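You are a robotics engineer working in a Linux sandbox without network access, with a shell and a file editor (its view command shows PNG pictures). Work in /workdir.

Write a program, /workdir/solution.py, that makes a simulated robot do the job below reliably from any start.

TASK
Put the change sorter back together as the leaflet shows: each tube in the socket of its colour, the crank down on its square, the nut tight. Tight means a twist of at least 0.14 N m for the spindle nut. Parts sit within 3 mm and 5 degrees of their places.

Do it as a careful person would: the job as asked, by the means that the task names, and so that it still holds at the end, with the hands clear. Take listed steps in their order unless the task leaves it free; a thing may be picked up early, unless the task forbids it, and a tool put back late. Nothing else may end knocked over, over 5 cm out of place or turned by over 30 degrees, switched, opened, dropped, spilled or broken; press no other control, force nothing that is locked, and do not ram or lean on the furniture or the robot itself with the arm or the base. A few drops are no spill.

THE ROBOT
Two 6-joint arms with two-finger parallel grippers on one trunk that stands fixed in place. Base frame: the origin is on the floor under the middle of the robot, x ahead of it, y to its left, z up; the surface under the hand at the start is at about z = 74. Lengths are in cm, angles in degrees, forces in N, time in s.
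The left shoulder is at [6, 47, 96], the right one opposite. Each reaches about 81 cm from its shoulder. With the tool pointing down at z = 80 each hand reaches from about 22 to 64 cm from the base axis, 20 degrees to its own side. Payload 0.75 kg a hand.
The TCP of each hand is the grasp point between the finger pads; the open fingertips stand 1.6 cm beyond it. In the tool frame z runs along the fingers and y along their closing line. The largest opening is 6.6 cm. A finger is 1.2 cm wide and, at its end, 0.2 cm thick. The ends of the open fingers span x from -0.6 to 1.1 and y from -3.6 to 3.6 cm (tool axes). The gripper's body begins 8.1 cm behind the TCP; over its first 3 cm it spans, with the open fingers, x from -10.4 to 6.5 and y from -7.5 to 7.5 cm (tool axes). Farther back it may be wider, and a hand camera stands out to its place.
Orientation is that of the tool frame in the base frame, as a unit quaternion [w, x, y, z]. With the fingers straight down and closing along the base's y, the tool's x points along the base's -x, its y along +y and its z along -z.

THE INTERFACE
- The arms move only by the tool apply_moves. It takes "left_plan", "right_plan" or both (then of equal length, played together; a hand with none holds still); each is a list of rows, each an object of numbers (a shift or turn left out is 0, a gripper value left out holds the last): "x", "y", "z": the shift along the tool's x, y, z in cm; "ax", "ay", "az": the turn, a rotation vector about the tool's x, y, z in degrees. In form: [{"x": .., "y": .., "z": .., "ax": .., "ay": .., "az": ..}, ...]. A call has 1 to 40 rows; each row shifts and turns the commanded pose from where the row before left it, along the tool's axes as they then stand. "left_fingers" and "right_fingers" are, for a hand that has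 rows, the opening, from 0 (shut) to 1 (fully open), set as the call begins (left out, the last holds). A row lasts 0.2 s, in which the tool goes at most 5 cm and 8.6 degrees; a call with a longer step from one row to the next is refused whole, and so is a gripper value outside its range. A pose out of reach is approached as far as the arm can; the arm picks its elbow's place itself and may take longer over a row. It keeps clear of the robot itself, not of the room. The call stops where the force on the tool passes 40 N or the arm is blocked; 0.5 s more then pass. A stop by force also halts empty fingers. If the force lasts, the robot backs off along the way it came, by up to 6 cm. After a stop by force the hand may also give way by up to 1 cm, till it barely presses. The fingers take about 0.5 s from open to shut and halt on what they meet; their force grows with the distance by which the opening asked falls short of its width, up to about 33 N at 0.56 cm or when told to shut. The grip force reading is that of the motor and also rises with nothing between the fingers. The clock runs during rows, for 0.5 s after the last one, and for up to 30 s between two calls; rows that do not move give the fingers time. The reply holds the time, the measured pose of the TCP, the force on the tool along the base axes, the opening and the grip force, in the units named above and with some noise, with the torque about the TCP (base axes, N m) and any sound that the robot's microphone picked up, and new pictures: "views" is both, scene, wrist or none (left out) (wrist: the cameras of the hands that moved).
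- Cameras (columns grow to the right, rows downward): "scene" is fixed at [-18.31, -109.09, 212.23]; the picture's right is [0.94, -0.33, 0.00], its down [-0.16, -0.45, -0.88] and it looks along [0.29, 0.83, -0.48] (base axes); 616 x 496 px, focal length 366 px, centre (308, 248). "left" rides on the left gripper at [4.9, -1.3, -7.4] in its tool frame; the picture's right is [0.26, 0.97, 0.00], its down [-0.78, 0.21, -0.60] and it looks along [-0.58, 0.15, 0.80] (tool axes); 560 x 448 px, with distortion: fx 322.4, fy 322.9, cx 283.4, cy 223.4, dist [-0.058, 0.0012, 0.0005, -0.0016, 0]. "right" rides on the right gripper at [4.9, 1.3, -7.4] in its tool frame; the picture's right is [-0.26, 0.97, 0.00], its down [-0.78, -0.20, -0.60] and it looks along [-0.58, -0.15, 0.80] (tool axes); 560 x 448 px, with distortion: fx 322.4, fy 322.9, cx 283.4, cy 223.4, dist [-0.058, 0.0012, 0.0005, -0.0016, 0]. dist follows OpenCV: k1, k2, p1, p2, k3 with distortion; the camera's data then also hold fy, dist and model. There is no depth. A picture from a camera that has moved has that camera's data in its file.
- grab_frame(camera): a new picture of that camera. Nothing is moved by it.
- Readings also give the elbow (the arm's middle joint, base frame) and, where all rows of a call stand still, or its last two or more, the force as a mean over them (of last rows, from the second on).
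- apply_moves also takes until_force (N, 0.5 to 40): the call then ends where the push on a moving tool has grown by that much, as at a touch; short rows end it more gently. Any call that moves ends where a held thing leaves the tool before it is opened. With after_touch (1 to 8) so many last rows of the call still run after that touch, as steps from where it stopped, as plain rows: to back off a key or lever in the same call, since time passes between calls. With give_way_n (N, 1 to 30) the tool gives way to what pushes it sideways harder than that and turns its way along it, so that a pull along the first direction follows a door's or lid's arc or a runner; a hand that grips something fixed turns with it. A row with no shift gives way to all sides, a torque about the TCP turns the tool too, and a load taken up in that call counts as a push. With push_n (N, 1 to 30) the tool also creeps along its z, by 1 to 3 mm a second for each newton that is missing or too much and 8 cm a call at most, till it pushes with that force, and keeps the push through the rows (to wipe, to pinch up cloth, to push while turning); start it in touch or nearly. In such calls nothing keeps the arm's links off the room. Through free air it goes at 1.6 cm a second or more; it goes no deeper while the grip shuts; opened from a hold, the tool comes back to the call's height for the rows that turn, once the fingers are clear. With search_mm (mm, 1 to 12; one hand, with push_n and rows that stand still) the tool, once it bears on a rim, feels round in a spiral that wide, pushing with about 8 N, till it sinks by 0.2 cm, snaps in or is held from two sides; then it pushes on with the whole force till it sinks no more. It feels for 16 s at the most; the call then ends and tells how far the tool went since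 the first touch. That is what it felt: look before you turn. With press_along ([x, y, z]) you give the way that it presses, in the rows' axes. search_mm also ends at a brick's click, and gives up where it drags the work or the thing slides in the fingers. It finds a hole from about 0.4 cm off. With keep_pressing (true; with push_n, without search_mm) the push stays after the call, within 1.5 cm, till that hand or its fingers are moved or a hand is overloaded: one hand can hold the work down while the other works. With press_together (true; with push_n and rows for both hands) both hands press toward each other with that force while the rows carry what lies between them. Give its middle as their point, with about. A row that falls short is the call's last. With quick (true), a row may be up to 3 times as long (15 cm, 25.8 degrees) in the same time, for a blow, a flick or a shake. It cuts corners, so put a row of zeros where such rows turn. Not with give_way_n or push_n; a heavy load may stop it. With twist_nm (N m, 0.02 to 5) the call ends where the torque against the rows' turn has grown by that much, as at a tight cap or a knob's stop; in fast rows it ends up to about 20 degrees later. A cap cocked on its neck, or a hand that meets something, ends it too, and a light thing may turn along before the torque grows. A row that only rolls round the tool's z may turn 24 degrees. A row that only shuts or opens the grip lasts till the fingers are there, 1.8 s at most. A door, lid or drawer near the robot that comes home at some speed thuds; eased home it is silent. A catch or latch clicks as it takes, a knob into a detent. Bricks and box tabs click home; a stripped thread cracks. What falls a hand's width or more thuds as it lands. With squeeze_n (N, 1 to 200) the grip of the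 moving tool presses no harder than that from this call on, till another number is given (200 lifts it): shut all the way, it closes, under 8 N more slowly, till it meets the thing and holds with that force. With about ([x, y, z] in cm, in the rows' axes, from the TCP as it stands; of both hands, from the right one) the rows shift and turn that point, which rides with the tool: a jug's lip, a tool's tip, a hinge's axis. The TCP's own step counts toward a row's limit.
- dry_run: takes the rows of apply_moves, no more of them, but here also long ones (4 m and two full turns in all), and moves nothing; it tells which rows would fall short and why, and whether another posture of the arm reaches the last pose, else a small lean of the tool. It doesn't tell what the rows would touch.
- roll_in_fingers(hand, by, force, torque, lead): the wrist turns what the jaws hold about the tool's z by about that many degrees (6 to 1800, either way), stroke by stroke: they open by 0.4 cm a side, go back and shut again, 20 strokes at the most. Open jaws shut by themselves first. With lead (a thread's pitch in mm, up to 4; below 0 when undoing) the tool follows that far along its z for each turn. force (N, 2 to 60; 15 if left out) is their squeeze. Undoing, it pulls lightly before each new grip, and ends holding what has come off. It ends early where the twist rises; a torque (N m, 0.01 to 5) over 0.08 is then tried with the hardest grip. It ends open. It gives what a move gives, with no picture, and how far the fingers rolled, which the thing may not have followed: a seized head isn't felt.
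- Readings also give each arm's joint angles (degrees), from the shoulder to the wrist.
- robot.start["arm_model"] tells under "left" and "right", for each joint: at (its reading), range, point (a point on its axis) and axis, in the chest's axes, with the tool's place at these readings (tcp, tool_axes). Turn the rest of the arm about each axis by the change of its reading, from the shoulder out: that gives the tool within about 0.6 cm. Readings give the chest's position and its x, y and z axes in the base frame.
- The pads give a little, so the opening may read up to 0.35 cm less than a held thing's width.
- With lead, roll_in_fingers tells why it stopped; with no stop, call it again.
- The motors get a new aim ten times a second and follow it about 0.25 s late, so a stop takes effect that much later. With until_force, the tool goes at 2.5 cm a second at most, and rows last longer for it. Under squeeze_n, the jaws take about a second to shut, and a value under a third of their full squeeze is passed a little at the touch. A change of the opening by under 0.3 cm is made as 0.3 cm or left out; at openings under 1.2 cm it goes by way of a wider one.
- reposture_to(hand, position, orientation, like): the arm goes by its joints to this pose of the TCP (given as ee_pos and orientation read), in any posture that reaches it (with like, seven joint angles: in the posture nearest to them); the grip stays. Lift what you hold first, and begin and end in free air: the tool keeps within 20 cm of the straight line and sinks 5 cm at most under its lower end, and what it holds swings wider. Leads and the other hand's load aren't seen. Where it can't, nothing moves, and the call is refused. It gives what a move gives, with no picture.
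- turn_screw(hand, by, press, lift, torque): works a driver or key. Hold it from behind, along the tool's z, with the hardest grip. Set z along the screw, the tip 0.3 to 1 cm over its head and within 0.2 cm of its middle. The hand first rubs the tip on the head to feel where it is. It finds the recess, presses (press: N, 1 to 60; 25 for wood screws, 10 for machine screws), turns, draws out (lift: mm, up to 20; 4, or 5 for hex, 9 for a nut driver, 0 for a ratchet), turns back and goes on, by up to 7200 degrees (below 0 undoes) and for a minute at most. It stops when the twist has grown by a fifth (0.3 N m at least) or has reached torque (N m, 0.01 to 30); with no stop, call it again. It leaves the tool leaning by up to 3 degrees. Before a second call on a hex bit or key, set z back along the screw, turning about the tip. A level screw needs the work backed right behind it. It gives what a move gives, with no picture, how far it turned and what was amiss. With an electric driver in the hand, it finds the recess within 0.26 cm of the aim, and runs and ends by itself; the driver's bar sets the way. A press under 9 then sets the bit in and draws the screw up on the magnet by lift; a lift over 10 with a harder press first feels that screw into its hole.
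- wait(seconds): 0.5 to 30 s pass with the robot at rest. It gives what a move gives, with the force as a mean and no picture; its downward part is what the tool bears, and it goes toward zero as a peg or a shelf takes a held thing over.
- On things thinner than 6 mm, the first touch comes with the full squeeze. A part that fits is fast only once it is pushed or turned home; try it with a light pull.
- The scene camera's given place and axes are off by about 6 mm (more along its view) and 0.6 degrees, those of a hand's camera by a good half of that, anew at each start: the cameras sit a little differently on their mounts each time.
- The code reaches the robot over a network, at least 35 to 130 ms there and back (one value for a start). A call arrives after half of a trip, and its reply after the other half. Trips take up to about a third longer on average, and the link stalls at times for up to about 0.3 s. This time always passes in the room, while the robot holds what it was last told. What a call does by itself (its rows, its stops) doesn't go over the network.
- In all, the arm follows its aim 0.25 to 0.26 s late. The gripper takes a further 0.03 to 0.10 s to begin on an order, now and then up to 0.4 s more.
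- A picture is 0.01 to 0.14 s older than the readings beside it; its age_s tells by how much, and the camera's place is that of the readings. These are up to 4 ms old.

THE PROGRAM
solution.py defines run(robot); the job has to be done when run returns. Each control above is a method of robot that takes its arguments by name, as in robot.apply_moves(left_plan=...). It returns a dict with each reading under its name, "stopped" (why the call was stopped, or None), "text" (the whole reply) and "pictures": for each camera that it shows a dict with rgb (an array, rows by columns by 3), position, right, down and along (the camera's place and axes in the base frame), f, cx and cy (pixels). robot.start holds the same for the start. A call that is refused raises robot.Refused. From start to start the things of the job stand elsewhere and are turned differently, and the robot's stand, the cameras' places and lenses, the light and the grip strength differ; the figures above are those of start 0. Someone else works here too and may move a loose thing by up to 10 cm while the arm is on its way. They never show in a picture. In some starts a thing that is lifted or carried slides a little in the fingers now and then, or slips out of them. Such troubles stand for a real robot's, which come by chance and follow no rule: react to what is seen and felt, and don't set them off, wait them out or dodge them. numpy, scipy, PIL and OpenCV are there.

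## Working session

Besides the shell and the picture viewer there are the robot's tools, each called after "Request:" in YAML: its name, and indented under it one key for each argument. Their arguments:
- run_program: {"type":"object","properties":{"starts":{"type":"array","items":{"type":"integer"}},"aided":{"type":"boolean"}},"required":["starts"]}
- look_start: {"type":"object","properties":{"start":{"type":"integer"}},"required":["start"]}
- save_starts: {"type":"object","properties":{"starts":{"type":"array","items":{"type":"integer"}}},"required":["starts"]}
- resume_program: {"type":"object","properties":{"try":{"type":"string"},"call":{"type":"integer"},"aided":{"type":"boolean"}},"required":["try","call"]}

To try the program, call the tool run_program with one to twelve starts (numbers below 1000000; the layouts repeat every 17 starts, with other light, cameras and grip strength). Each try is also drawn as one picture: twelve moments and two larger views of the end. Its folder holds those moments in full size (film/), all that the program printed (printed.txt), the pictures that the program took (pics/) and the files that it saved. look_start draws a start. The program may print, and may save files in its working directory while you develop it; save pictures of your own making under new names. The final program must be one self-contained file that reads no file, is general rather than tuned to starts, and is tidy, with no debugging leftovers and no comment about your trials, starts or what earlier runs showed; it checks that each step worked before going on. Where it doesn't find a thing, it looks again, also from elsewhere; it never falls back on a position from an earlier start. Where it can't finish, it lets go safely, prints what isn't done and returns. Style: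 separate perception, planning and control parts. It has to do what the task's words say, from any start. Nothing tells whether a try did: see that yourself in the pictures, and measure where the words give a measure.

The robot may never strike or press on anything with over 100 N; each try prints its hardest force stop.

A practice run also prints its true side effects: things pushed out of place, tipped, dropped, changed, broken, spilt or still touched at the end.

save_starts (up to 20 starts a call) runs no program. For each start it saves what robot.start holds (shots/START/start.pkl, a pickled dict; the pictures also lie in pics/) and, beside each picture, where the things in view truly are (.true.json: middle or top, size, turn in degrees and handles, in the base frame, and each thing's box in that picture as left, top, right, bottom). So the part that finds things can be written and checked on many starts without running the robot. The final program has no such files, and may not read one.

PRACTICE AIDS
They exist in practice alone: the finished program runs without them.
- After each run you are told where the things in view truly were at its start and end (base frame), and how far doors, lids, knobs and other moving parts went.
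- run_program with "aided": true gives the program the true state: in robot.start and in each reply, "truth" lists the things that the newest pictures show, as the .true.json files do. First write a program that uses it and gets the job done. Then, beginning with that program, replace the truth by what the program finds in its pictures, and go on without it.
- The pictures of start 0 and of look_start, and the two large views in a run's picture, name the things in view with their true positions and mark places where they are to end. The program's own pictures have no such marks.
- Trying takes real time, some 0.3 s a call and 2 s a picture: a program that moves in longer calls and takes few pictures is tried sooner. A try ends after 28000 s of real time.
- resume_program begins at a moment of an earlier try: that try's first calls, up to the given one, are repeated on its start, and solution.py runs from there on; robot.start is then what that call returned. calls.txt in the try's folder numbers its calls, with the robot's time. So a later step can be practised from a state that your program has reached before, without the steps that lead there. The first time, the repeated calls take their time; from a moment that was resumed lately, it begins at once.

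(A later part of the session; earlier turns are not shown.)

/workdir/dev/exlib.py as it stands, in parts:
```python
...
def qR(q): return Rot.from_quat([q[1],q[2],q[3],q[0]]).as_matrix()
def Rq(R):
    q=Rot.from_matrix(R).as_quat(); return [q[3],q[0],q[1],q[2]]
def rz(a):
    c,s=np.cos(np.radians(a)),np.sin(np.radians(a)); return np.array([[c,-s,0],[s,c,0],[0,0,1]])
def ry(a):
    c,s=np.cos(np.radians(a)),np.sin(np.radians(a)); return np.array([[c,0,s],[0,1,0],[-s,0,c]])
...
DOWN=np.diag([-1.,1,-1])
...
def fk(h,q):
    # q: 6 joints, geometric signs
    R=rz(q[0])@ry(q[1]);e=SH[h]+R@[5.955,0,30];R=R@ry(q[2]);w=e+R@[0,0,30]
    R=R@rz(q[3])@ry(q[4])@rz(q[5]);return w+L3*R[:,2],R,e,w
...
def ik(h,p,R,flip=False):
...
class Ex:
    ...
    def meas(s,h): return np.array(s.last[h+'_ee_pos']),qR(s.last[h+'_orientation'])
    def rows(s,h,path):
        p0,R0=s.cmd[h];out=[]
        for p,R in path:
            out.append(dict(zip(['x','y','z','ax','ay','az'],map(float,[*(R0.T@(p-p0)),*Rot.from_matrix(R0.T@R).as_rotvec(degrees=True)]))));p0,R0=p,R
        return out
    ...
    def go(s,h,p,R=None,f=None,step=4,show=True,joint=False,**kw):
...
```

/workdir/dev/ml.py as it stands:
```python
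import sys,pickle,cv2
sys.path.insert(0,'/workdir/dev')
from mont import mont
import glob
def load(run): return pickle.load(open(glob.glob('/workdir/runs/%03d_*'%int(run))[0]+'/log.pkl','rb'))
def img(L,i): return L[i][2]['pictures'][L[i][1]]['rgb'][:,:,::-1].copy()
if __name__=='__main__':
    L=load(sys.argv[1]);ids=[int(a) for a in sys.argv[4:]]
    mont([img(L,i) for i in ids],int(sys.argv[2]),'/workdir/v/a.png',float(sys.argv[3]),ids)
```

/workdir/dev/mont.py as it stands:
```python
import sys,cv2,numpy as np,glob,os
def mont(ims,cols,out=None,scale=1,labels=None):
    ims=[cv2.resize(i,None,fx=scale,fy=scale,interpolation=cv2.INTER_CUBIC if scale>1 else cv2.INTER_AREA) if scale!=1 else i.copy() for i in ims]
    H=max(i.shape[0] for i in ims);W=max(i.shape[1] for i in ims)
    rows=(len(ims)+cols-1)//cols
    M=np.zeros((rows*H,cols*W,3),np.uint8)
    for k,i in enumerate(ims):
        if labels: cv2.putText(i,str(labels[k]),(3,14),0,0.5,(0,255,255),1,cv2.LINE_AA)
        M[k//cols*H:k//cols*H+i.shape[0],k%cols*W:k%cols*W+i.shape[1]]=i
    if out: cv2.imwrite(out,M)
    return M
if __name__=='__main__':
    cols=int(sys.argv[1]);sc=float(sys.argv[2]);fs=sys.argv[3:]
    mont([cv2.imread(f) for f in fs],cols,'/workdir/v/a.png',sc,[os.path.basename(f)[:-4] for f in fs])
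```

Request:
run_program:
  starts: [7]
  aided: true

```text
start 7: the program ran to its end; ended at 26 s after 24 calls; force stops 0; side effects: none; picture: runs/009_start7/film.png
truly, at the start (base frame, cm): change sorter base middle [46.0, 2.3, 83.5], turned -86.0 degrees; dime tube middle [29.9, 31.3, 77.7], turned 167.0 degrees; penny tube middle [51.0, 29.9, 77.7], turned -18.0 degrees; nickel tube middle [32.1, 21.6, 77.7], turned -146.0 degrees; quarter tube middle [50.6, 43.5, 77.7], turned -39.0 degrees; front shield middle [62.1, 26.9, 78.2], turned -64.0 degrees; coin rail middle [42.3, 25.4, 74.8], turned -94.0 degrees; hopper bowl middle [41.8, -20.8, 75.9], turned 121.0 degrees; pocket disc middle [59.7, -34.0, 76.7], turned 85.0 degrees; hand crank middle [36.6, -37.0, 75.6], turned -76.0 degrees; spindle nut middle [28.9, -6.1, 74.7], turned 80.0 degrees
truly, at the end (base frame, cm): change sorter base middle [48.4, -5.4, 83.5], turned -92.0 degrees; dime tube middle [29.9, 31.3, 77.7], turned 167.0 degrees; penny tube middle [51.0, 29.9, 77.7], turned -18.0 degrees; nickel tube middle [32.1, 21.6, 77.7], turned -146.0 degrees; quarter tube middle [50.6, 43.5, 77.7], turned -39.0 degrees; front shield middle [62.1, 26.9, 78.2], turned -64.0 degrees; coin rail middle [42.3, 25.4, 74.8], turned -94.0 degrees; hopper bowl middle [41.8, -20.8, 75.9], turned 121.0 degrees; pocket disc middle [59.7, -34.0, 76.7], turned 85.0 degrees; hand crank middle [36.6, -37.0, 75.6], turned -76.0 degrees; shield stand middle [62.2, 27.0, 75.1], turned -64.0 degrees
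left cmd [ 50.  14. 100.] err [-0.37  0.08 -0.16] [0.3 0.9 0.3] F [-4.5, 3.6, -1.3] None [36.1, 22.0, 0.0, 74.7, 3.1, 59.5, -6.6]
left cmd [50. 14. 79.] err [ 0.18 -0.37  0.57] [-0.1  0.2  0.2] F [0.0, -1.1, 2.1] None [36.1, 38.1, 0.0, 89.4, 5.7, 27.8, -10.2]
left cmd [50.  9. 79.] err [0.03 0.19 0.04] [ 0.2  0.5 -0.2] F [-3.9, 4.2, 1.2] None [40.4, 43.0, 0.0, 80.7, 1.6, 31.9, -2.8]
left cmd [50.  8. 79.] err [0.03 0.3  0.02] [0.2 0.4 0. ] F [-3.5, 4.2, 1.7] None [41.2, 44.0, 0.0, 78.7, 0.8, 32.8, -1.4]
left cmd [50.  7. 79.] err [0.34 0.87 0.08] [0.8 0.6 0.2] F [-8.9, 12.3, 5.4] None [41.5, 45.0, 0.0, 76.4, -0.1, 34.6, -0.2]
[([46.1, 2.2, 83.5], -86.0, 0)]
left cmd [50.  6. 79.] err [0.69 1.3  0.22] [0.7 0.5 0.7] F [-9.9, 14.2, 5.2] None [41.8, 46.0, 0.0, 74.3, -0.8, 35.7, 1.0]
left cmd [50.  5. 79.] err [1.06 1.62 0.29] [0.5 0.4 1.2] F [-8.5, 13.8, 5.8] None [42.1, 47.1, 0.0, 72.0, -1.1, 36.6, 2.1]
[([46.9, 1.0, 83.5], -87.0, 0)]
left cmd [50.  4. 79.] err [1.4  1.83 0.31] [0.3 0.3 1.8] F [-8.9, 14.6, 7.5] None [42.6, 48.5, 0.0, 69.2, -1.7, 37.8, 3.3]
left cmd [50.  3. 79.] err [1.62 2.07 0.32] [0.5 0.2 1.9] F [-6.3, 13.6, 4.7] None [43.0, 50.0, 0.0, 66.2, -2.2, 39.5, 4.4]
[([47.6, -0.5, 83.5], -89.0, 0)]
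left cmd [50.  2. 79.] err [1.85 2.31 0.31] [0.4 0.2 2.3] F [-6.2, 13.2, 6.1] None [43.5, 51.3, 0.0, 63.5, -2.7, 40.7, 5.4]
left cmd [50.  1. 79.] err [2.01 2.53 0.28] [0.5 0.3 2.5] F [-6.9, 14.4, 4.8] None [44.0, 52.9, 0.0, 60.4, -3.2, 42.4, 6.4]
[([48.1, -2.0, 83.5], -92.0, 0)]
left cmd [50.  0. 79.] err [2.19 2.52 0.24] [0.5 0.2 2.9] F [-5.5, 14.5, 3.7] None [44.7, 54.9, 0.0, 56.6, -3.6, 44.3, 7.4]
left cmd [50. -1. 79.] err [2.37 2.7  0.24] [0.6 0.1 2.7] F [-5.7, 14.1, 3.6] None [45.2, 56.8, 0.0, 52.8, -3.9, 46.2, 8.0]
[([48.5, -3.7, 83.5], -94.0, 0)]
left cmd [50. -2. 79.] err [2.5  2.66 0.28] [ 0.7 -0.   2.7] F [-5.9, 15.9, 4.6] None [45.8, 58.9, 0.0, 48.4, -4.2, 48.4, 8.5]
left cmd [50. -3. 79.] err [2.59 2.7  0.32] [ 0.7 -0.   2.8] F [-5.8, 15.8, 4.1] None [46.5, 61.3, 0.0, 43.5, -4.5, 50.9, 9.2]
[([48.7, -5.7, 83.5], -94.0, 0)]
left cmd [50.  3. 79.] err [-0.1  -0.34 -0.48] [-0.2  0.4  0.6] F [8.8, -10.2, -0.9] None [45.7, 51.5, 0.0, 64.9, -2.2, 38.9, 5.7]
left cmd [ 48.   6. 104.] err [-0.34 -0.02 -1.52] [0.9 1.3 0.1] F [0.5, 0.0, -2.3] None [44.9, 31.2, 0.0, 54.5, -1.1, 71.0, 3.0]
```

```bash
cd /workdir
cat dev/e5.py dev/k2.py; python3 dev/k2.py 2>&1 | head -60
```

```text
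def run(robot):
    e=Ex(robot);log=[]
    h='right'
    def toq(q,hold=0,**kw):
        p,R=fk(h,q)[:2];e.last=robot.apply_moves(**{h+'_plan':e.rows(h,[(p,R)])+[{}]*hold},**kw);e.cmd[h]=(p,R)
        log.append((q.copy(),e.last))
    for p,R in (([35,-35,90],DOWN),([60,-22,98],rz(30)@ry(-45)@DOWN)):
        e.go(h,p,R,joint=True);q=ik(h,np.array(p,float),R)
        for k in range(3): toq(q)
        for sg,n in ((1,14),(-1,14),(1,8)):
            for k in range(n):
                q=q+sg*np.array([.12,.12,.18,.25,.25,.25]);toq(q)
        for sg in (-1,1,-1,1):
            q=q+sg*np.array([1.5,1.2,1.5,2,2,2.]);toq(q);toq(q,5)
    print(e.last['text'])
    pickle.dump(log,open('log.pkl','wb'))
import sys;sys.path.insert(0,'dev')
from ml import *;from exlib import *
h='right'
for run in (1,3):
    L=pickle.load(open(f'runs/008_start{run}/log.pkl','rb'));q0=None
    for k,(q,r) in enumerate(L):
        p=np.array(r[h+'_ee_pos']);m=ik(h,p,qR(r[h+'_orientation']))
        if (run==1 and k%2==0) or k%47>38 or k%47 in (16,30): print(k,(q-L[k//47*47][0])[[0,1,3]],m-q,jq(h,r[h+'_joint angles'])-q,p-fk(h,q)[0],r[h+'_force'])
0 [0. 0. 0.] [ 0.72 -0.38  0.04  0.41  0.56  0.5 ] [ 0.72 -0.32  0.06  0.4   0.66  0.42] [-0.37  0.4   0.19] [4.7, 2.0, -0.6]
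2 [0. 0. 0.] [ 0.71 -0.41  0.1   0.41  0.54  0.5 ] [ 0.72 -0.42  0.06  0.4   0.66  0.42] [-0.39  0.39  0.18] [4.1, 1.2, 0.3]
4 [0.24 0.24 0.5 ] [ 0.36 -0.6  -0.    0.44 -0.09 -0.28] [ 0.38 -0.66 -0.    0.4  -0.04 -0.38] [-0.04  0.34  0.33] [2.7, 1.0, 0.6]
6 [0.48 0.48 1.  ] [ 0.15 -0.74 -0.13  0.54 -0.02 -0.39] [ 0.14 -0.8  -0.06  0.6  -0.14 -0.58] [0.07 0.29 0.45] [1.6, 0.0, 0.8]
8 [0.72 0.72 1.5 ] [-0.07 -0.74 -0.11  0.7  -0.14 -0.64] [-0.1  -0.74 -0.12  0.8  -0.14 -0.78] [0.12 0.24 0.44] [0.2, -0.1, 1.3]
10 [0.96 0.96 2.  ] [-0.07 -0.51 -0.31  0.53 -0.14 -0.28] [-0.04 -0.58 -0.28  0.5  -0.14 -0.28] [0.24 0.24 0.4 ] [1.5, 1.2, 0.9]
12 [1.2 1.2 2.5] [-0.15 -0.53 -0.36  0.72 -0.17 -0.52] [-0.18 -0.52 -0.34  0.7  -0.14 -0.58] [0.28 0.28 0.42] [0.4, -0.4, 1.4]
14 [1.44 1.44 3.  ] [-0.28 -0.4  -0.45  0.55  0.07 -0.4 ] [-0.32 -0.46 -0.4   0.7   0.16 -0.68] [0.29 0.16 0.39] [0.0, -0.1, 1.0]
16 [1.68 1.68 3.5 ] [-0.18 -0.23 -0.57  0.32  0.07 -0.24] [-0.26 -0.2  -0.56  0.4   0.06 -0.48] [0.35 0.17 0.34] [-0.3, -0.5, 1.3]
18 [1.44 1.44 3.  ] [ 0.13 -0.03 -0.15  0.87  0.41 -0.05] [ 0.08  0.04 -0.2   0.9   0.46 -0.18] [-0.17  0.29  0.1 ] [-0.1, 0.1, 0.1]
20 [1.2 1.2 2.5] [ 0.27  0.23  0.12  0.86  0.42 -0.2 ] [ 0.32  0.28  0.06  0.8   0.56 -0.28] [-0.39  0.27 -0.14] [-2.5, -0.2, -1.2]
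22 [0.96 0.96 2.  ] [ 0.36  0.47  0.37  0.77  0.25 -0.12] [ 0.36  0.52  0.32  0.8   0.26 -0.18] [-0.52  0.23 -0.37] [-1.1, 0.7, -3.1]
24 [0.72 0.72 1.5 ] [0.5  0.36 0.54 0.64 0.14 0.17] [0.5  0.36 0.58 0.7  0.16 0.02] [-0.59  0.24 -0.4 ] [-0.2, 0.1, -2.3]
26 [0.48 0.48 1.  ] [ 0.27  0.4   0.51  0.91  0.07 -0.37] [ 0.24  0.4   0.44  1.    0.16 -0.38] [-0.52  0.23 -0.42] [-0.5, 0.9, -1.4]
28 [0.24 0.24 0.5 ] [ 0.16  0.5   0.48  0.76 -0.16 -0.1 ] [ 0.18  0.54  0.5   0.8  -0.14 -0.08] [-0.4   0.17 -0.47] [0.0, 1.3, -1.6]
30 [0. 0. 0.] [ 0.14  0.67  0.46  0.93  0.17 -0.37] [ 0.22  0.68  0.36  0.9   0.26 -0.28] [-0.52  0.16 -0.56] [-0.6, 0.8, -3.3]
32 [0.24 0.24 0.5 ] [-0.06  0.22 -0.03  0.73  0.01 -0.41] [-0.02  0.14 -0.    0.7   0.06 -0.48] [-0.08  0.17 -0.1 ] [0.4, 0.5, -1.3]
34 [0.48 0.48 1.  ] [-0.21 -0.1  -0.26  0.45 -0.12 -0.35] [-0.16 -0.1  -0.36  0.5  -0.04 -0.48] [0.2  0.11 0.16] [2.1, -0.3, -0.8]
36 [0.72 0.72 1.5 ] [-0.35 -0.28 -0.45  0.6   0.15 -0.76] [-0.3  -0.34 -0.42  0.6   0.16 -0.68] [0.25 0.1  0.34] [1.8, 1.0, 1.6]
38 [0.96 0.96 2.  ] [-0.49 -0.48 -0.1   0.54  0.   -0.71] [-0.54 -0.48 -0.08  0.6   0.06 -0.78] [ 0.16 -0.03  0.3 ] [3.0, -0.2, 0.0]
39 [-0.54 -0.24  0.  ] [ 0.02  0.17  0.76  1.11  0.48 -0.65] [-0.04  0.22  0.72  1.2   0.56 -0.68] [-0.74  0.07 -0.42] [-0.7, 1.0, -2.9]
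40 [-0.54 -0.24  0.  ] [-0.09  0.13  0.63  0.83  0.37 -0.73] [-0.04  0.12  0.62  0.8   0.36 -0.78] [-0.57 -0.02 -0.35] [-0.3, -0.4, -2.5]
41 [0.96 0.96 2.  ] [-0.34 -0.53 -0.34  0.52 -0.33 -0.78] [-0.34 -0.48 -0.38  0.5  -0.24 -0.88] [0.38 0.14 0.42] [1.3, 0.5, 1.7]
42 [0.96 0.96 2.  ] [-0.34 -0.42 -0.29  0.63 -0.28 -0.83] [-0.34 -0.48 -0.28  0.6  -0.24 -0.78] [0.31 0.15 0.34] [-0.1, -0.2, 1.2]
43 [-0.54 -0.24  0.  ] [ 0.38  0.34  0.97  0.95  0.03 -0.22] [ 0.36  0.42  0.92  0.9   0.16 -0.18] [-0.79  0.2  -0.61] [-0.3, -0.4, -2.7]
44 [-0.54 -0.24  0.  ] [ 0.39  0.4   0.78  0.89  0.05 -0.29] [ 0.36  0.32  0.82  0.8   0.06 -0.28] [-0.69  0.23 -0.56] [-0.8, 0.5, -2.1]
45 [0.96 0.96 2.  ] [-0.2  -0.2  -0.5   0.46 -0.35 -0.72] [-0.24 -0.18 -0.48  0.5  -0.34 -0.88] [0.42 0.22 0.31] [0.7, 0.4, 1.1]
46 [0.96 0.96 2.  ] [-0.15 -0.23 -0.37  0.52 -0.35 -0.7 ] [-0.24 -0.08 -0.48  0.6  -0.24 -0.88] [0.33 0.23 0.27] [1.4, -0.7, 1.5]
48 [0. 0. 0.] [-0.25 -0.75  1.2   0.93  0.36 -0.56] [-0.24 -0.72  1.09  1.1   0.45 -0.76] [-0.51 -0.32 -0.17] [-5.3, -2.2, -0.3]
50 [0.12 0.12 0.25] [-0.41 -0.64  0.97  1.12  0.07 -1.01] [-0.36 -0.64  0.91  1.05  0.2  -1.01] [-0.29 -0.38 -0.03] [-5.4, -1.0, -0.1]
52 [0.36 0.36 0.75] [-0.36 -0.52  0.49  1.07  0.05 -1.04] [-0.3  -0.48  0.45  0.85  0.2  -0.81] [-0.11 -0.26  0.2 ] [-3.3, -1.7, 2.2]
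54 [0.6  0.6  1.25] [-0.19 -0.56  0.02  0.4   0.27 -0.22] [-0.14 -0.62  0.09  0.35  0.2  -0.31] [-0.02 -0.13  0.51] [-0.5, 0.0, 0.4]
56 [0.84 0.84 1.75] [-0.38 -0.48 -0.21  0.64  0.23 -0.83] [-0.38 -0.46 -0.27  0.45  0.3  -0.61] [ 0.16 -0.23  0.61] [0.9, -0.2, 3.3]
58 [1.08 1.08 2.25] [-0.36 -0.41 -0.34  0.69  0.37 -0.81] [-0.32 -0.4  -0.33  0.75  0.4  -0.91] [ 0.17 -0.17  0.61] [0.4, 0.2, 1.9]
60 [1.32 1.32 2.75] [-0.12 -0.47 -0.2   0.53  0.17 -0.09] [-0.16 -0.44 -0.19  0.65  0.2  -0.31] [0.07 0.01 0.61] [0.8, 0.6, 1.8]
62 [1.56 1.56 3.25] [-0.29 -0.35 -0.46  0.52  0.31 -0.38] [-0.3  -0.38 -0.45  0.65  0.3  -0.61] [ 0.22 -0.1   0.63] [1.3, -0.2, 1.7]
63 [1.68 1.68 3.5 ] [-0.39 -0.38 -0.5   0.74  0.36 -0.51] [-0.42 -0.3  -0.53  0.6   0.45 -0.46] [ 0.26 -0.14  0.69] [0.7, -0.4, 2.1]
64 [1.56 1.56 3.25] [-0.25 -0.23 -0.28  1.32  0.68 -0.69] [-0.3  -0.18 -0.25  1.35  0.7  -0.81] [-0.03  0.02  0.34] [-1.4, -1.1, 0.8]
66 [1.32 1.32 2.75] [-0.04  0.07  0.16  1.13  0.07 -0.34] [-0.06  0.06  0.11  0.95  0.3  -0.21] [-0.13  0.11 -0.15] [0.6, 1.8, 0.2]
68 [1.08 1.08 2.25] [ 0.15  0.33  0.39  1.41  0.45 -0.77] [ 0.18  0.3   0.37  1.25  0.4  -0.71] [-0.44  0.27 -0.65] [-2.0, -0.9, -1.2]
70 [0.84 0.84 1.75] [ 0.06  0.55  0.53  1.56  0.41 -1.09] [ 0.12  0.54  0.43  1.35  0.5  -0.81] [-0.45  0.18 -0.98] [-3.1, -0.2, -1.7]
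72 [0.6  0.6  1.25] [ 0.07  0.79  0.56  1.61  0.65 -0.93] [ 0.16  0.78  0.49  1.25  0.8  -0.61] [-0.52  0.19 -1.3 ] [-1.9, 0.9, -2.2]
74 [0.36 0.36 0.75] [ 0.16  0.94  0.75  1.13  0.52 -0.28] [ 0.1   1.02  0.65  1.15  0.6  -0.41] [-0.56  0.17 -1.59] [-1.1, -0.2, -2.8]
76 [0.12 0.12 0.25] [ 0.15  1.15  0.4   0.94  0.93 -0.35] [ 0.14  1.16  0.41  0.85  1.   -0.31] [-0.5   0.18 -1.67] [0.1, 0.2, -4.3]
77 [0. 0. 0.] [ 0.13  1.11  0.39  1.34  0.6  -0.76] [ 0.16  1.18  0.39  1.2   0.65 -0.66] [-0.41  0.24 -1.54] [1.7, 0.0, -2.5]
78 [0.12 0.12 0.25] [ 0.02  1.01  0.09  0.76  0.31 -0.38] [ 0.04  0.96  0.21  0.75  0.3  -0.41] [-0.15  0.11 -1.16] [3.8, 1.5, -0.8]
80 [0.36 0.36 0.75] [-0.22  0.67 -0.15  0.74  0.44 -0.57] [-0.2   0.72 -0.15  0.75  0.5  -0.61] [ 0.01 -0.08 -0.66] [1.8, 1.0, -0.6]
82 [0.6  0.6  1.25] [-0.29  0.46 -0.15  0.46  0.28 -0.2 ] [-0.34  0.48 -0.11  0.55  0.3  -0.41] [ 0.09 -0.18 -0.42] [0.8, -0.1, 0.5]
84 [0.84 0.84 1.75] [-0.25  0.19 -0.4   0.42  0.65 -0.21] [-0.18  0.24 -0.47  0.15  0.7   0.09] [ 0.08 -0.13 -0.04] [0.3, -0.7, -0.1]
86 [-0.54 -0.24  0.  ] [ 0.18  0.91  0.79  0.83  0.76 -0.2 ] [ 0.2   0.92  0.75  0.9   0.85 -0.26] [-0.6   0.14 -1.67] [0.3, 0.4, -3.6]
87 [-0.54 -0.24  0.  ] [ 0.13  0.87  0.67  0.74  0.7  -0.34] [ 0.2   0.82  0.65  0.5   0.75 -0.26] [-0.51  0.1  -1.53] [0.9, 0.1, -2.9]
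88 [0.96 0.96 2.  ] [-0.04 -0.33 -0.25  0.76  0.18 -0.82] [-0.   -0.28 -0.35  0.4   0.25 -0.56] [0.03 0.12 0.5 ] [2.0, 0.9, 0.6]
89 [0.96 0.96 2.  ] [ 0.05 -0.29 -0.29  0.37  0.36 -0.31] [-0.   -0.28 -0.25  0.6   0.35 -0.56] [-0.02  0.14  0.44] [1.3, 0.7, 1.0]
90 [-0.54 -0.24  0.  ] [ 0.11  0.92  0.65  0.76  0.91 -0.05] [ 0.1   0.82  0.75  0.7   0.75 -0.06] [-0.55  0.08 -1.62] [-0.9, -0.2, -2.1]
91 [-0.54 -0.24  0.  ] [ 0.09  0.81  0.77  0.58  0.55 -0.28] [ 0.1   0.82  0.75  0.4   0.65 -0.06] [-0.49  0.03 -1.52] [-0.6, -0.1, -2.9]
92 [0.96 0.96 2.  ] [ 0.06 -0.33 -0.36 -0.2   0.13  0.19] [ 0.1  -0.38 -0.25 -0.3   0.05  0.34] [0.1  0.08 0.56] [1.1, 0.0, 1.0]
93 [0.96 0.96 2.  ] [ 0.15 -0.39 -0.08 -0.31 -0.12  0.43] [ 0.1  -0.28 -0.25 -0.3   0.05  0.34] [0.02 0.11 0.47] [0.9, 0.3, 0.8]
16 [1.68 1.68 3.5 ] [-0.29 -0.36 -0.42  0.82 -0.02 -0.85] [-0.36 -0.4  -0.46  0.8  -0.04 -0.88] [0.27 0.24 0.35] [0.4, -0.3, 1.1]
30 [0. 0. 0.] [ 0.12  0.57  0.69  1.1   0.09 -0.36] [ 0.12  0.58  0.76  1.2   0.06 -0.48] [-0.64  0.16 -0.61] [-0.4, -0.1, -2.9]
39 [-0.54 -0.24  0.  ] [-0.14  0.5   0.63  1.28  0.33 -0.91] [-0.14  0.52  0.62  1.3   0.36 -0.88] [-0.64  0.07 -0.55] [-0.8, 0.0, -2.4]
```

```bash
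cd /workdir; cat > dev/e7.py <<'E'
def run(robot):
    e=Ex(robot);log=[];h='right';rng=np.random.default_rng(0)
    def rec(tag,q,r,goal=None): log.append((tag,q.copy(),{k:v for k,v in r.items() if k not in('pictures','text','truth')},goal))
    def toq(q,tag,hold=0,goal=None,n=1,**kw):
        q0=ik(h,*e.cmd[h]);path=[fk(h,q0+(q-q0)*t)[:2] for t in np.arange(1,n+1)/n]
        e.last=robot.apply_moves(**{h+'_plan':e.rows(h,path)+[{}]*hold},**kw);e.cmd[h]=path[-1];rec(tag,q,e.last,goal)
    p,R=np.array([52.,-20,88]),rz(30)@ry(-20)@DOWN
    e.go(h,p,R,joint=True);q=ik(h,p,R)
    for k in range(12): rec('wait',q,robot.wait(seconds=0.5))
    for k in range(12): toq(q,'zero')
    for k in range(4): rec('wait5',q,robot.wait(seconds=5))
    for k in range(3):
        r=robot.reposture_to(hand=h,position=list(p+[0,0,2.*(k%2)]),orientation=Rq(R));rec('repost',ik(h,p+[0,0,2.*(k%2)],R),r)
        if k==0: print(r['text'])
    for t in range(6):
        goal=ik(h,p+np.r_[rng.uniform(-3,3,2),0],R)
        c=ik(h,fk(h,goal)[0]+[0,0,4],R);toq(c,'up',n=4)
        c=goal.copy();toq(c,'down',n=4,goal=goal)
        for k in range(6):
            m=ik(h,*e.meas(h));c=c+(goal-m);toq(c,'servo',goal=goal)
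    pickle.dump(log,open('log.pkl','wb'))
E
cat dev/exlib.py dev/e7.py > solution.py
cat > dev/k3.py <<'E'
import sys;sys.path.insert(0,'dev')
from ml import *;from exlib import *
h='right'
for tag,q,r,g in load(sys.argv[1]):
    p=np.array(r[h+'_ee_pos']);m=ik(h,p,qR(r[h+'_orientation']));t=q if g is None else g
    print('%-6s %5.1f'%(tag,r['clock']),m-q,(m-t) if g is not None else '',p-fk(h,t)[0])
E
```

```text
(no output)
```

Request:
run_program:
  starts: [7]

```text
start 7: the program ran to its end; ended at 94 s after 80 calls; force stops 0; side effects: none; picture: runs/010_start7/film.png
truly, at the start (base frame, cm): change sorter base middle [46.0, 2.3, 83.5], turned -86.0 degrees; dime tube middle [29.9, 31.3, 77.7], turned 167.0 degrees; penny tube middle [51.0, 29.9, 77.7], turned -18.0 degrees; nickel tube middle [32.1, 21.6, 77.7], turned -146.0 degrees; quarter tube middle [50.6, 43.5, 77.7], turned -39.0 degrees; front shield middle [62.1, 26.9, 78.2], turned -64.0 degrees; coin rail middle [42.3, 25.4, 74.8], turned -94.0 degrees; hopper bowl middle [41.8, -20.8, 75.9], turned 121.0 degrees; pocket disc middle [59.7, -34.0, 76.7], turned 85.0 degrees; hand crank middle [36.6, -37.0, 75.6], turned -76.0 degrees; spindle nut middle [28.9, -6.1, 74.7], turned 80.0 degrees
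truly, at the end (base frame, cm): change sorter base middle [46.0, 2.3, 83.5], turned -86.0 degrees; dime tube middle [29.9, 31.3, 77.7], turned 167.0 degrees; penny tube middle [51.0, 29.9, 77.7], turned -18.0 degrees; nickel tube middle [32.1, 21.6, 77.7], turned -146.0 degrees; quarter tube middle [50.6, 43.5, 77.7], turned -39.0 degrees; front shield middle [62.1, 26.9, 78.2], turned -64.0 degrees; coin rail middle [42.3, 25.4, 74.8], turned -94.0 degrees; hopper bowl middle [41.8, -20.8, 75.9], turned 121.0 degrees; pocket disc middle [59.7, -34.0, 76.7], turned 85.0 degrees; hand crank middle [36.6, -37.0, 75.6], turned -76.0 degrees; leaflet middle [83.6, -15.2, 87.3], turned -77.0 degrees
right cmd [ 52. -20.  88.] err [-0.01  0.17  0.53] [ 0.6  0.  -0.2] F [0.4, 1.2, 2.2] None [30.5, 27.8, 0.0, 86.9, 0.4, 45.1, 0.6]
clock: 46.9
left_ee_pos: [30.85, 17.45, 109.39]
left_orientation: [-0.006, 0.002, 1.0, 0.01]
left_force: [-0.1, -0.6, -0.4]
left_wrist_torque: [-0.05, 0.02, 0.01]
left_gripper_width: 6.61
left_gripper_force: 0.0
left_joint angles: [50.0, 6.6, 0.0, 75.3, -0.1, 99.5, 49.7]
left_elbow: [11.99, 39.81, 125.1]
right_ee_pos: [51.81, -20.13, 87.44]
right_orientation: [0.161, -0.256, 0.952, 0.043]
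right_force: [-0.8, -0.1, 1.5]
right_wrist_torque: [0.05, 0.0, -0.01]
right_gripper_width: 6.61
right_gripper_force: 0.1
right_joint angles: [30.4, 28.6, 0.0, 87.4, -0.1, 44.8, 0.4]
right_elbow: [22.9, -37.1, 119.5]
chest position: [-0.01, 0.01, 96.02]
chest axes: [[1.0, 0.0, 0.0], [0.0, 1.0, 0.0], [0.0, 0.0, 1.0]]
```

```bash
cd /workdir; python3 dev/k3.py 10
```

```text
wait     2.9 [-0.03 -0.37 -0.2   0.69  0.26 -0.23]  [-0.01  0.16  0.43]
wait     4.0 [-0.03 -0.37 -0.13  0.69  0.2  -0.23]  [-0.02  0.15  0.4 ]
wait     5.0 [-0.04 -0.38 -0.08  0.7   0.15 -0.24]  [-0.03  0.14  0.38]
wait     6.1 [-0.03 -0.34 -0.15  0.73  0.29 -0.25]  [-0.05  0.15  0.37]
wait     7.2 [-0.02 -0.33 -0.1   0.73  0.24 -0.24]  [-0.06  0.15  0.34]
wait     8.2 [-0.03 -0.34 -0.05  0.73  0.19 -0.25]  [-0.07  0.14  0.32]
wait     9.3 [-0.04 -0.35  0.08  0.74  0.07 -0.28]  [-0.09  0.11  0.27]
wait    10.3 [-0.05 -0.29 -0.01  0.78  0.23 -0.27]  [-0.1   0.11  0.25]
wait    11.4 [-0.05 -0.3   0.04  0.78  0.19 -0.28]  [-0.11  0.1   0.23]
wait    12.5 [-0.05 -0.31  0.08  0.78  0.16 -0.27]  [-0.12  0.1   0.22]
wait    13.5 [-0.05 -0.26  0.02  0.78  0.17 -0.27]  [-0.1   0.11  0.21]
wait    14.6 [-0.01 -0.2  -0.1   0.65  0.37 -0.15]  [-0.11  0.11  0.2 ]
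zero    15.3 [-0.02 -0.19 -0.07  0.65  0.33 -0.17]  [-0.11  0.1   0.18]
zero    16.1 [-0.01 -0.2  -0.04  0.65  0.31 -0.16]  [-0.12  0.1   0.17]
zero    16.9 [-0.01 -0.19 -0.03  0.65  0.29 -0.16]  [-0.12  0.1   0.16]
zero    17.7 [-0.02 -0.21  0.01  0.65  0.27 -0.17]  [-0.13  0.09  0.16]
zero    18.4 [-0.02 -0.23  0.06  0.65  0.24 -0.17]  [-0.14  0.08  0.15]
zero    19.2 [-0.02 -0.23  0.06  0.65  0.24 -0.17]  [-0.14  0.08  0.15]
zero    20.0 [-0.02 -0.22  0.07  0.65  0.23 -0.17]  [-0.14  0.08  0.14]
zero    20.7 [-0.02 -0.23  0.1   0.65  0.2  -0.16]  [-0.15  0.08  0.13]
zero    21.5 [-0.03 -0.23  0.12  0.66  0.18 -0.18]  [-0.15  0.07  0.12]
zero    22.3 [-0.03 -0.22  0.13  0.66  0.16 -0.18]  [-0.15  0.07  0.11]
zero    23.1 [-0.02 -0.18  0.1   0.66  0.15 -0.17]  [-0.14  0.08  0.09]
zero    23.8 [-0.02 -0.2   0.13  0.65  0.14 -0.16]  [-0.15  0.08  0.09]
wait5   29.4 [-0.02 -0.18  0.2   0.66  0.05 -0.17]  [-0.16  0.07  0.04]
wait5   34.9 [-0.02 -0.14  0.16  0.54  0.18 -0.11]  [-0.17  0.03  0.01]
wait5   40.5 [-0.03 -0.14  0.22  0.55  0.12 -0.11]  [-0.18  0.02 -0.02]
wait5   46.1 [-0.04 -0.12  0.26  0.55  0.07 -0.13]  [-0.18  0.01 -0.05]
repost  46.9 [-0.02  0.45  0.21  0.02  0.15 -0.14]  [-0.19 -0.13 -0.56]
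repost  47.7 [-0.04  1.97  1.    0.03  0.01 -0.17]  [-0.67 -0.43 -2.41]
repost  48.5 [-0.06  0.39  0.08  0.19  0.3  -0.28]  [-0.17 -0.11 -0.45]
up      49.9 [ 0.33  1.86  1.1  -0.09  0.1   0.35]  [-0.81 -0.12 -2.39]
down    51.3 [ 0.25  0.44 -0.   -0.17  0.37  0.36] [ 0.25  0.44 -0.   -0.17  0.37  0.36] [-0.25  0.08 -0.45]
servo   52.0 [0.2  1.   0.08 0.04 0.25 0.2 ] [-0.05  0.56  0.08  0.21 -0.11 -0.17] [-0.08 -0.04 -0.56]
servo   52.9 [0.2  1.5  0.28 0.1  0.22 0.16] [ 0.    0.5   0.21  0.07 -0.03 -0.03] [-0.16 -0.07 -0.58]
servo   53.7 [ 0.2   2.05  0.4  -0.15  0.18  0.21] [-0.    0.54  0.11 -0.26 -0.04  0.04] [-0.08 -0.12 -0.57]
servo   54.5 [ 0.11  2.01  0.71 -0.11 -0.23 -0.04] [-0.09 -0.04  0.31  0.04 -0.41 -0.25] [ 0.01 -0.08 -0.1 ]
servo   55.2 [ 0.08  1.94  0.98 -0.05 -0.36 -0.13] [-0.03 -0.07  0.27  0.06 -0.13 -0.08] [-0.08 -0.06 -0.08]
servo   56.0 [ 0.04  1.88  1.16  0.07 -0.16 -0.23] [-0.04 -0.06  0.17  0.13  0.2  -0.1 ] [-0.13 -0.08 -0.07]
up      57.4 [-0.15  1.91  0.12 -0.1  -0.36  0.34]  [-0.02 -0.19 -1.68]
down    58.7 [-0.24  0.34  0.22  0.17  0.11 -0.23] [-0.24  0.34  0.22  0.17  0.11 -0.23] [-0.11 -0.25 -0.43]
servo   59.7 [-0.35  0.82  0.36  0.02  0.45 -0.09] [-0.11  0.48  0.13 -0.16  0.34  0.15] [-0.17 -0.24 -0.53]
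servo   60.5 [-0.31  1.24  0.6   0.03  0.34 -0.05] [ 0.04  0.42  0.24  0.02 -0.11  0.03] [-0.17 -0.05 -0.49]
servo   61.3 [-0.23  1.74  0.63 -0.01  0.26  0.07] [ 0.08  0.5   0.04 -0.05 -0.08  0.12] [-0.09  0.02 -0.44]
servo   62.0 [-0.15  1.85  0.77 -0.09 -0.14  0.18] [ 0.08  0.11  0.14 -0.08 -0.4   0.11] [ 0.    0.06 -0.13]
servo   62.8 [-0.11  1.84  0.82 -0.02 -0.46  0.15] [ 0.04 -0.01  0.05  0.07 -0.32 -0.03] [0.04 0.08 0.02]
servo   63.6 [-0.02  1.82  0.83  0.03 -0.15  0.33] [ 0.08 -0.02  0.02  0.05  0.31  0.18] [-0.14  0.02 -0.03]
up      65.0 [-0.31  0.31  1.43  0.36 -0.26 -0.43]  [-0.42 -0.5  -1.15]
down    66.3 [-0.34  0.36  0.12  0.45  0.27 -0.54] [-0.34  0.36  0.12  0.45  0.27 -0.54] [-0.06 -0.3  -0.46]
servo   67.1 [-0.22  0.88  0.27  0.08  0.01 -0.21] [ 0.12  0.52  0.15 -0.37 -0.26  0.33] [-0.07 -0.02 -0.57]
servo   67.9 [-0.11  1.52  0.2  -0.04  0.52  0.13] [ 0.12  0.64 -0.08 -0.12  0.51  0.33] [-0.23 -0.05 -0.64]
servo   68.6 [ 0.02  2.05  0.32 -0.13  0.46  0.09] [ 0.13  0.53  0.12 -0.08 -0.06 -0.04] [-0.16  0.02 -0.59]
servo   69.4 [ 0.15  2.03  0.34 -0.14  0.06  0.07] [ 0.13 -0.02  0.02 -0.02 -0.4  -0.02] [0.04 0.17 0.06]
servo   70.2 [ 0.27  1.95  0.36 -0.07 -0.05  0.02] [ 0.12 -0.08  0.02  0.07 -0.11 -0.05] [-0.04  0.13  0.08]
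servo   71.1 [ 0.23  1.8   0.48  0.06  0.17 -0.23] [-0.05 -0.15  0.12  0.14  0.22 -0.25] [-0.09 -0.07  0.05]
up      72.5 [ 0.25  2.03  0.29 -0.05 -0.19  0.24]  [-0.34  0.05 -2.09]
down    73.8 [ 0.29  0.74 -0.39 -0.02  0.58  0.08] [ 0.29  0.74 -0.39 -0.02  0.58  0.08] [-0.21  0.18 -0.54]
servo   74.7 [ 0.26  1.58 -0.45 -0.24  0.54  0.34] [-0.02  0.84 -0.05 -0.21 -0.04  0.25] [-0.03 -0.11 -0.76]
servo   75.5 [ 0.18  2.35 -0.31 -0.05  0.42  0.19] [-0.09  0.77  0.14  0.19 -0.11 -0.15] [-0.11 -0.11 -0.8 ]
servo   76.2 [0.09 2.24 0.01 0.16 0.24 0.08] [-0.09 -0.11  0.32  0.21 -0.18 -0.11] [-0.07 -0.08 -0.07]
servo   77.0 [0.02 2.04 0.43 0.25 0.23 0.08] [-0.07 -0.21  0.41  0.09 -0.01  0.  ] [-0.14 -0.14 -0.05]
servo   77.8 [-0.03  1.79  0.68  0.17  0.33  0.06] [-0.05 -0.25  0.25 -0.08  0.1  -0.02] [-0.08 -0.13  0.07]
servo   78.6 [-0.11  1.57  0.63 -0.03  0.38  0.07] [-0.08 -0.23 -0.05 -0.2   0.06  0.01] [ 0.1  -0.09  0.24]
up      80.0 [-0.23  1.87  1.35 -0.12 -0.28 -0.01]  [-0.5  -0.62 -2.57]
down    81.4 [-0.17  0.57 -0.12 -0.26  0.34  0.13] [-0.17  0.57 -0.12 -0.26  0.34  0.13] [ 0.02 -0.26 -0.51]
servo   82.2 [-0.35  1.21 -0.11  0.07  0.32 -0.08] [-0.18  0.64  0.02  0.33 -0.02 -0.21] [-0.03 -0.13 -0.62]
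servo   82.9 [-0.35  1.7   0.28  0.11 -0.23 -0.33] [ 0.    0.5   0.39  0.03 -0.55 -0.24] [-0.09 -0.04 -0.64]
servo   83.7 [-0.33  2.22  0.62  0.01  0.01 -0.57] [ 0.02  0.52  0.34 -0.1   0.24 -0.25] [-0.28 -0.19 -0.73]
servo   84.5 [-0.19  2.17  0.67 -0.19 -0.11  0.02] [ 0.13 -0.05  0.04 -0.2  -0.12  0.59] [-0.02  0.08  0.04]
servo   85.2 [-0.02  2.16  0.59 -0.13  0.02  0.39] [ 0.17 -0.01 -0.07  0.06  0.14  0.37] [-0.1   0.15  0.04]
servo   86.0 [0.12 2.13 0.5  0.14 0.15 0.36] [ 0.14 -0.03 -0.09  0.28  0.13 -0.04] [-0.1   0.18  0.07]
up      87.4 [ 0.1   2.13 -0.08 -0.14  0.17  0.47]  [-0.21 -0.04 -1.96]
down    88.7 [ 0.12  0.53  0.04 -0.22  0.23  0.51] [ 0.12  0.53  0.04 -0.22  0.23  0.51] [-0.19 -0.03 -0.55]
servo   89.5 [ 0.18  1.04  0.24  0.16  0.04 -0.02] [ 0.07  0.51  0.2   0.37 -0.19 -0.52] [-0.18  0.08 -0.57]
servo   90.3 [ 0.28  1.59  0.39 -0.12  0.07  0.02] [ 0.1   0.54  0.15 -0.28  0.03  0.04] [-0.17 -0.06 -0.6 ]
servo   91.0 [ 0.37  2.11  0.52 -0.42  0.12  0.18] [ 0.09  0.53  0.13 -0.3   0.05  0.16] [-0.16 -0.07 -0.58]
servo   91.8 [ 0.41  1.95  0.7  -0.39 -0.28  0.28] [ 0.04 -0.17  0.17  0.03 -0.4   0.1 ] [0.03 0.06 0.1 ]
servo   92.6 [ 0.2   1.79  0.74  0.2  -0.01 -0.14] [-0.21 -0.16  0.04  0.59  0.27 -0.42] [-0.06 -0.08  0.1 ]
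servo   93.5 [-0.03  1.57  0.79  0.26 -0.1  -0.42] [-0.23 -0.22  0.06  0.06 -0.09 -0.28] [ 0.11 -0.17  0.18]
```

Request:
save_starts:
  starts: [17,18,34,35,1007,500001]

```text
shots/17: start.pkl, pics/000_scene.true.json, pics/000_right.true.json, pics/000_left.true.json
shots/18: start.pkl, pics/000_scene.true.json, pics/000_right.true.json, pics/000_left.true.json
shots/34: start.pkl, pics/000_scene.true.json, pics/000_right.true.json, pics/000_left.true.json
shots/35: start.pkl, pics/000_scene.true.json, pics/000_right.true.json, pics/000_left.true.json
shots/1007: start.pkl, pics/000_scene.true.json, pics/000_right.true.json, pics/000_left.true.json
shots/500001: start.pkl, pics/000_scene.true.json, pics/000_right.true.json, pics/000_left.true.json
```

```bash
cd /workdir
python3 - <<'E'
import pickle,json,numpy as np
for s in (0,17,34,1,18,35,1007,500001):
    d=pickle.load(open(f'shots/{s}/start.pkl','rb'))
    t={x['name']:x for x in json.load(open(f'shots/{s}/pics/000_scene.true.json'))['things']}
    print(s,s%17,d['chest position'],d['left_ee_pos'],d['right_ee_pos'],[ (t[k]['centre'],t[k]['yaw']) for k in ('change sorter base','dime tube','leaflet') if k in t], d['pictures']['left']['f'],d['pictures']['left']['cx'],d['pictures']['right']['f'],d['pictures']['right']['dist'])
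print(d.keys());print(json.dumps(d['arm_model'])[:1800]);print({k:v for k,v in d['pictures']['left'].items() if k!='rgb'})
E
python3 - <<'E'
import pickle
for r in ('base_fit2','fit_bowl','fit_crank','fit_disc','fit_nut','fit_rail','fit_stand','fit_tube'):
    d=pickle.load(open(f'/workdir/dev/{r}.pkl','rb'));d=d[0] if isinstance(d,(tuple,list)) else d
    print(r,{k:round(float(v),3) for k,v in d.items()})
g,X=pickle.load(open('/workdir/dev/fing.pkl','rb'));print(g.round(3),X[0::2].mean(0).round(4),X[1::2].mean(0).round(4),X.std(0).round(4))
E
```

```text
0 0 [-0.02, -0.0, 96.0] [30.62, 28.54, 111.53] [35.05, -1.85, 98.57] [([36.8, 13.2, 83.5], 97.0), ([38.3, 54.4, 77.7], -87.0), ([77.1, -4.8, 87.3], -94.0)] 322.4 283.4 322.4 [-0.058   0.0012  0.0005 -0.0016  0.    ]
17 0 [0.0, 0.01, 95.99] [43.84, 39.37, 105.37] [28.74, -1.24, 105.86] [([36.8, 13.2, 83.5], 97.0), ([38.3, 54.4, 77.7], -87.0)] 322.4 283.4 322.4 [-0.058   0.0012  0.0005 -0.0016  0.    ]
34 0 [-0.01, 0.01, 96.0] [44.13, 39.75, 107.13] [28.66, -2.78, 106.06] [([36.8, 13.2, 83.5], 97.0), ([38.3, 54.4, 77.7], -87.0)] 322.4 283.4 322.4 [-0.058   0.0012  0.0005 -0.0016  0.    ]
1 1 [-0.0, -0.01, 96.01] [26.83, 10.97, 108.16] [31.16, -16.71, 104.61] [([54.0, -0.4, 83.5], -6.0), ([38.5, 35.0, 77.7], 16.0)] 322.4 283.4 322.4 [-0.058   0.0012  0.0005 -0.0016  0.    ]
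18 1 [0.0, 0.01, 95.99] [31.58, 16.06, 109.58] [26.71, -11.09, 106.53] [([54.0, -0.4, 83.5], -6.0), ([38.5, 35.0, 77.7], 16.0)] 322.4 283.4 322.4 [-0.058   0.0012  0.0005 -0.0016  0.    ]
35 1 [-0.0, 0.01, 96.0] [36.8, 19.84, 98.86] [31.35, -16.34, 105.24] [([54.0, -0.4, 83.5], -6.0), ([38.5, 35.0, 77.7], 16.0)] 322.4 283.4 322.4 [-0.058   0.0012  0.0005 -0.0016  0.    ]
1007 4 [0.02, 0.01, 96.01] [33.2, 12.14, 103.05] [28.43, -21.11, 111.26] [([46.5, 0.8, 83.5], -173.0), ([36.4, 36.2, 77.7], -144.0)] 322.4 283.4 322.4 [-0.058   0.0012  0.0005 -0.0016  0.    ]
500001 14 [0.0, -0.02, 95.98] [35.35, 22.36, 105.23] [27.23, -9.74, 105.86] [([54.9, -3.0, 83.5], -95.0), ([53.3, 44.3, 77.7], -83.0)] 322.4 283.4 322.4 [-0.058   0.0012  0.0005 -0.0016  0.    ]
dict_keys(['stopped', 'text', 'clock', 'left_ee_pos', 'left_orientation', 'left_force', 'left_wrist_torque', 'left_gripper_width', 'left_gripper_force', 'left_joint angles', 'left_elbow', 'right_ee_pos', 'right_orientation', 'right_force', 'right_wrist_torque', 'right_gripper_width', 'right_gripper_force', 'right_joint angles', 'right_elbow', 'chest position', 'chest axes', 'pictures', 'arm_model'])
{"left": {"at": [40.03, 5.38, 0.0, 84.8, -0.03, 91.06, 39.87], "range": [[-175.0, 175.0], [-104.0, 70.0], [0.0, 0.0], [2.0, 178.0], [-175.0, 175.0], [-105.0, 126.0], [-175.0, 175.0]], "point": [[6.0, 47.0, -4.8], [6.0, 47.0, 0.0], [6.0, 47.0, 0.0], [12.7, 41.38, 29.31], [28.01, 28.51, 29.24], [35.67, 22.08, 29.21], [35.49, 22.23, 18.74]], "axis": [[0.0, 0.0, -1.0], [0.6432, 0.7657, 0.0], [0.0, 0.0, 0.0], [0.6432, 0.7657, 0.0], [-0.7657, 0.6432, 0.0033], [0.6432, 0.7657, 0.0005], [0.0163, -0.0144, 0.9998]], "slides": [false, false, false, false, false, false, false], "tcp": [35.35, 22.37, 9.24], "tool_axes": [[-0.9999, 0.002, 0.0155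], [0.0022, 0.9999, 0.0143], [-0.0155, 0.0144, -0.9998]]}, "right": {"at": [60.38, 14.81, 0.0, 70.69, -0.04, 95.78, 60.16], "range": [[-175.0, 175.0], [-104.0, 70.0], [0.0, 0.0], [2.0, 178.0], [-175.0, 175.0], [-105.0, 126.0], [-175.0, 175.0]], "point": [[6.0, -47.0, -4.81], [6.0, -47.0, 0.0], [6.0, -47.0, 0.0], [12.64, -35.33, 27.48], [22.49, -18.0, 29.05], [27.42, -9.33, 29.84], [27.31, -9.54, 19.37]], "axis": [[0.0, 0.0, 1.0], [-0.8693, 0.4943, 0.0], [0.0, 0.0, 0.0], [-0.8693, 0.4943, 0.0], [0.4928, 0.8666, 0.0786], [-0.8693, 0.4943, -0.0006], [-0.0104, -0.0196, -0.9998]], "slides": [false, false, false, false, false, false, false], "tcp": [27.22, -9.72, 9.87], "tool_axes": [[-0.9999, -0.0029, 0.0097], [-0.0031, 0.9998, -0.0195], [-0.0096, -0.0196, -0.9998]]}}
{'position': array([ 30.58,  20.95, 112.65]), 'right': array([-0.2534,  0.9672,  0.0177]), 'down': array([0.7853, 0.195 , 0.5877]), 'along': array([ 0.565 ,  0.1628, -0.8089]), 'f': 322.4, 'cx': 283.4, 'cy': 223.4, 'fy': 322.9, 'dist': array([-0.058 ,  0.0012,  0.0005, -0.0016,  0.    ]), 'model': 'radial', 'age_s': 0.024}
base_fit2 {'px': 9.5, 'py': 8.969, 'ph': 1.711, 'pb': 0.402, 'tx': 3.417, 'ty0': -2.625, 'ty1': 8.432, 'th': 11.504, 'tb': 0.516, 'sy': 1.73, 'sr': 0.386, 'sh': 19.12, 'lx0': 0.91, 'lx1': 1.498, 'ly0': 7.245, 'ly1': 8.328, 'lh': 12.139, 'ky': -5.313, 'kx0': -5.59, 'kx1': -1.994, 'kx2': 1.716, 'kx3': 5.607, 'kh': 2.741, 'ri0': 1.188, 'ri1': 1.244, 'ri2': 1.359, 'ri3': 1.512, 'ro0': 1.488, 'ro1': 1.553, 'ro2': 1.658, 'ro3': 1.814, 'ox0': 7.727, 'ox1': 9.107, 'oy0': -8.787, 'oy1': -4.206, 'oh': 9.458, 'gy0': -8.149, 'gy1': -7.659, 'gx': 8.271, 'nx': 8.406, 'ny': -5.282, 'nr': 0.285, 'nh': 10.194, 'ob': 0.024}
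fit_bowl {'ro': 5.25, 'ri': 4.915, 'h': 3.8, 'fl': 0.437, 'hr': 0.476, 'tw': 0.792, 'ty': 6.621, 'th': 0.454, 'sw': 1.533, 'sy': -7.43, 'sh': 1.338, 'sz': 0.0, 'swall': 0.272, 'sy1': -4.998}
fit_crank {'qi': 0.986, 'qo': 1.6, 't': 0.779, 'aw': 0.591, 'ax': 6.425, 'at': 0.748, 'kx': 5.637, 'kr': 0.687, 'kh': 3.096, 'kb': 0.069, 'wx': -3.104, 'wr': 1.575, 'wt': 0.792}
fit_disc {'r': 4.6, 't': 0.414, 'hr': 1.557, 'hh': 4.57, 'q': 0.903, 'h': 5.363, 'br': 0.471, 'hb': -0.102}
fit_nut {'r': 1.4, 'h': 1.178, 'br': 0.453, 'b': 0.032}
fit_rail {'x': 9.1, 'y': 2.578, 'fl': 0.478, 'h': 1.6, 'wy': 2.206, 'wb': 2.286, 'bh': 1.29, 'px': 8.418, 'py': 0.822, 'pr': 0.371, 'c0': -5.608, 'c1': -2.007, 'c2': 1.691, 'c3': 5.588, 'r0': 0.93, 'r1': 0.986, 'r2': 1.093, 'r3': 1.244, 'yz': 0.454}
fit_stand {'x': 7.5, 'y': 2.969, 't': 0.319, 'bx0': 4.714, 'bx1': 6.268, 'by0': 0.275, 'by1': 1.034, 'h': 2.131}
fit_tube {'r': 1.48, 'ri': 1.258, 'h': 7.5, 'b': 0.058}
[ 0.735  0.146  1.626  1.769  2.475 -0.259  1.597 -2.448  0.609 -0.015] [ 0.0159  0.0389 -0.1582 -0.0082  0.0022  0.0007] [ 0.0254  0.2921 -0.2725  0.0018  0.0062  0.0154] [0.1629 0.5953 1.142  0.0164 0.0162 0.0321]
```

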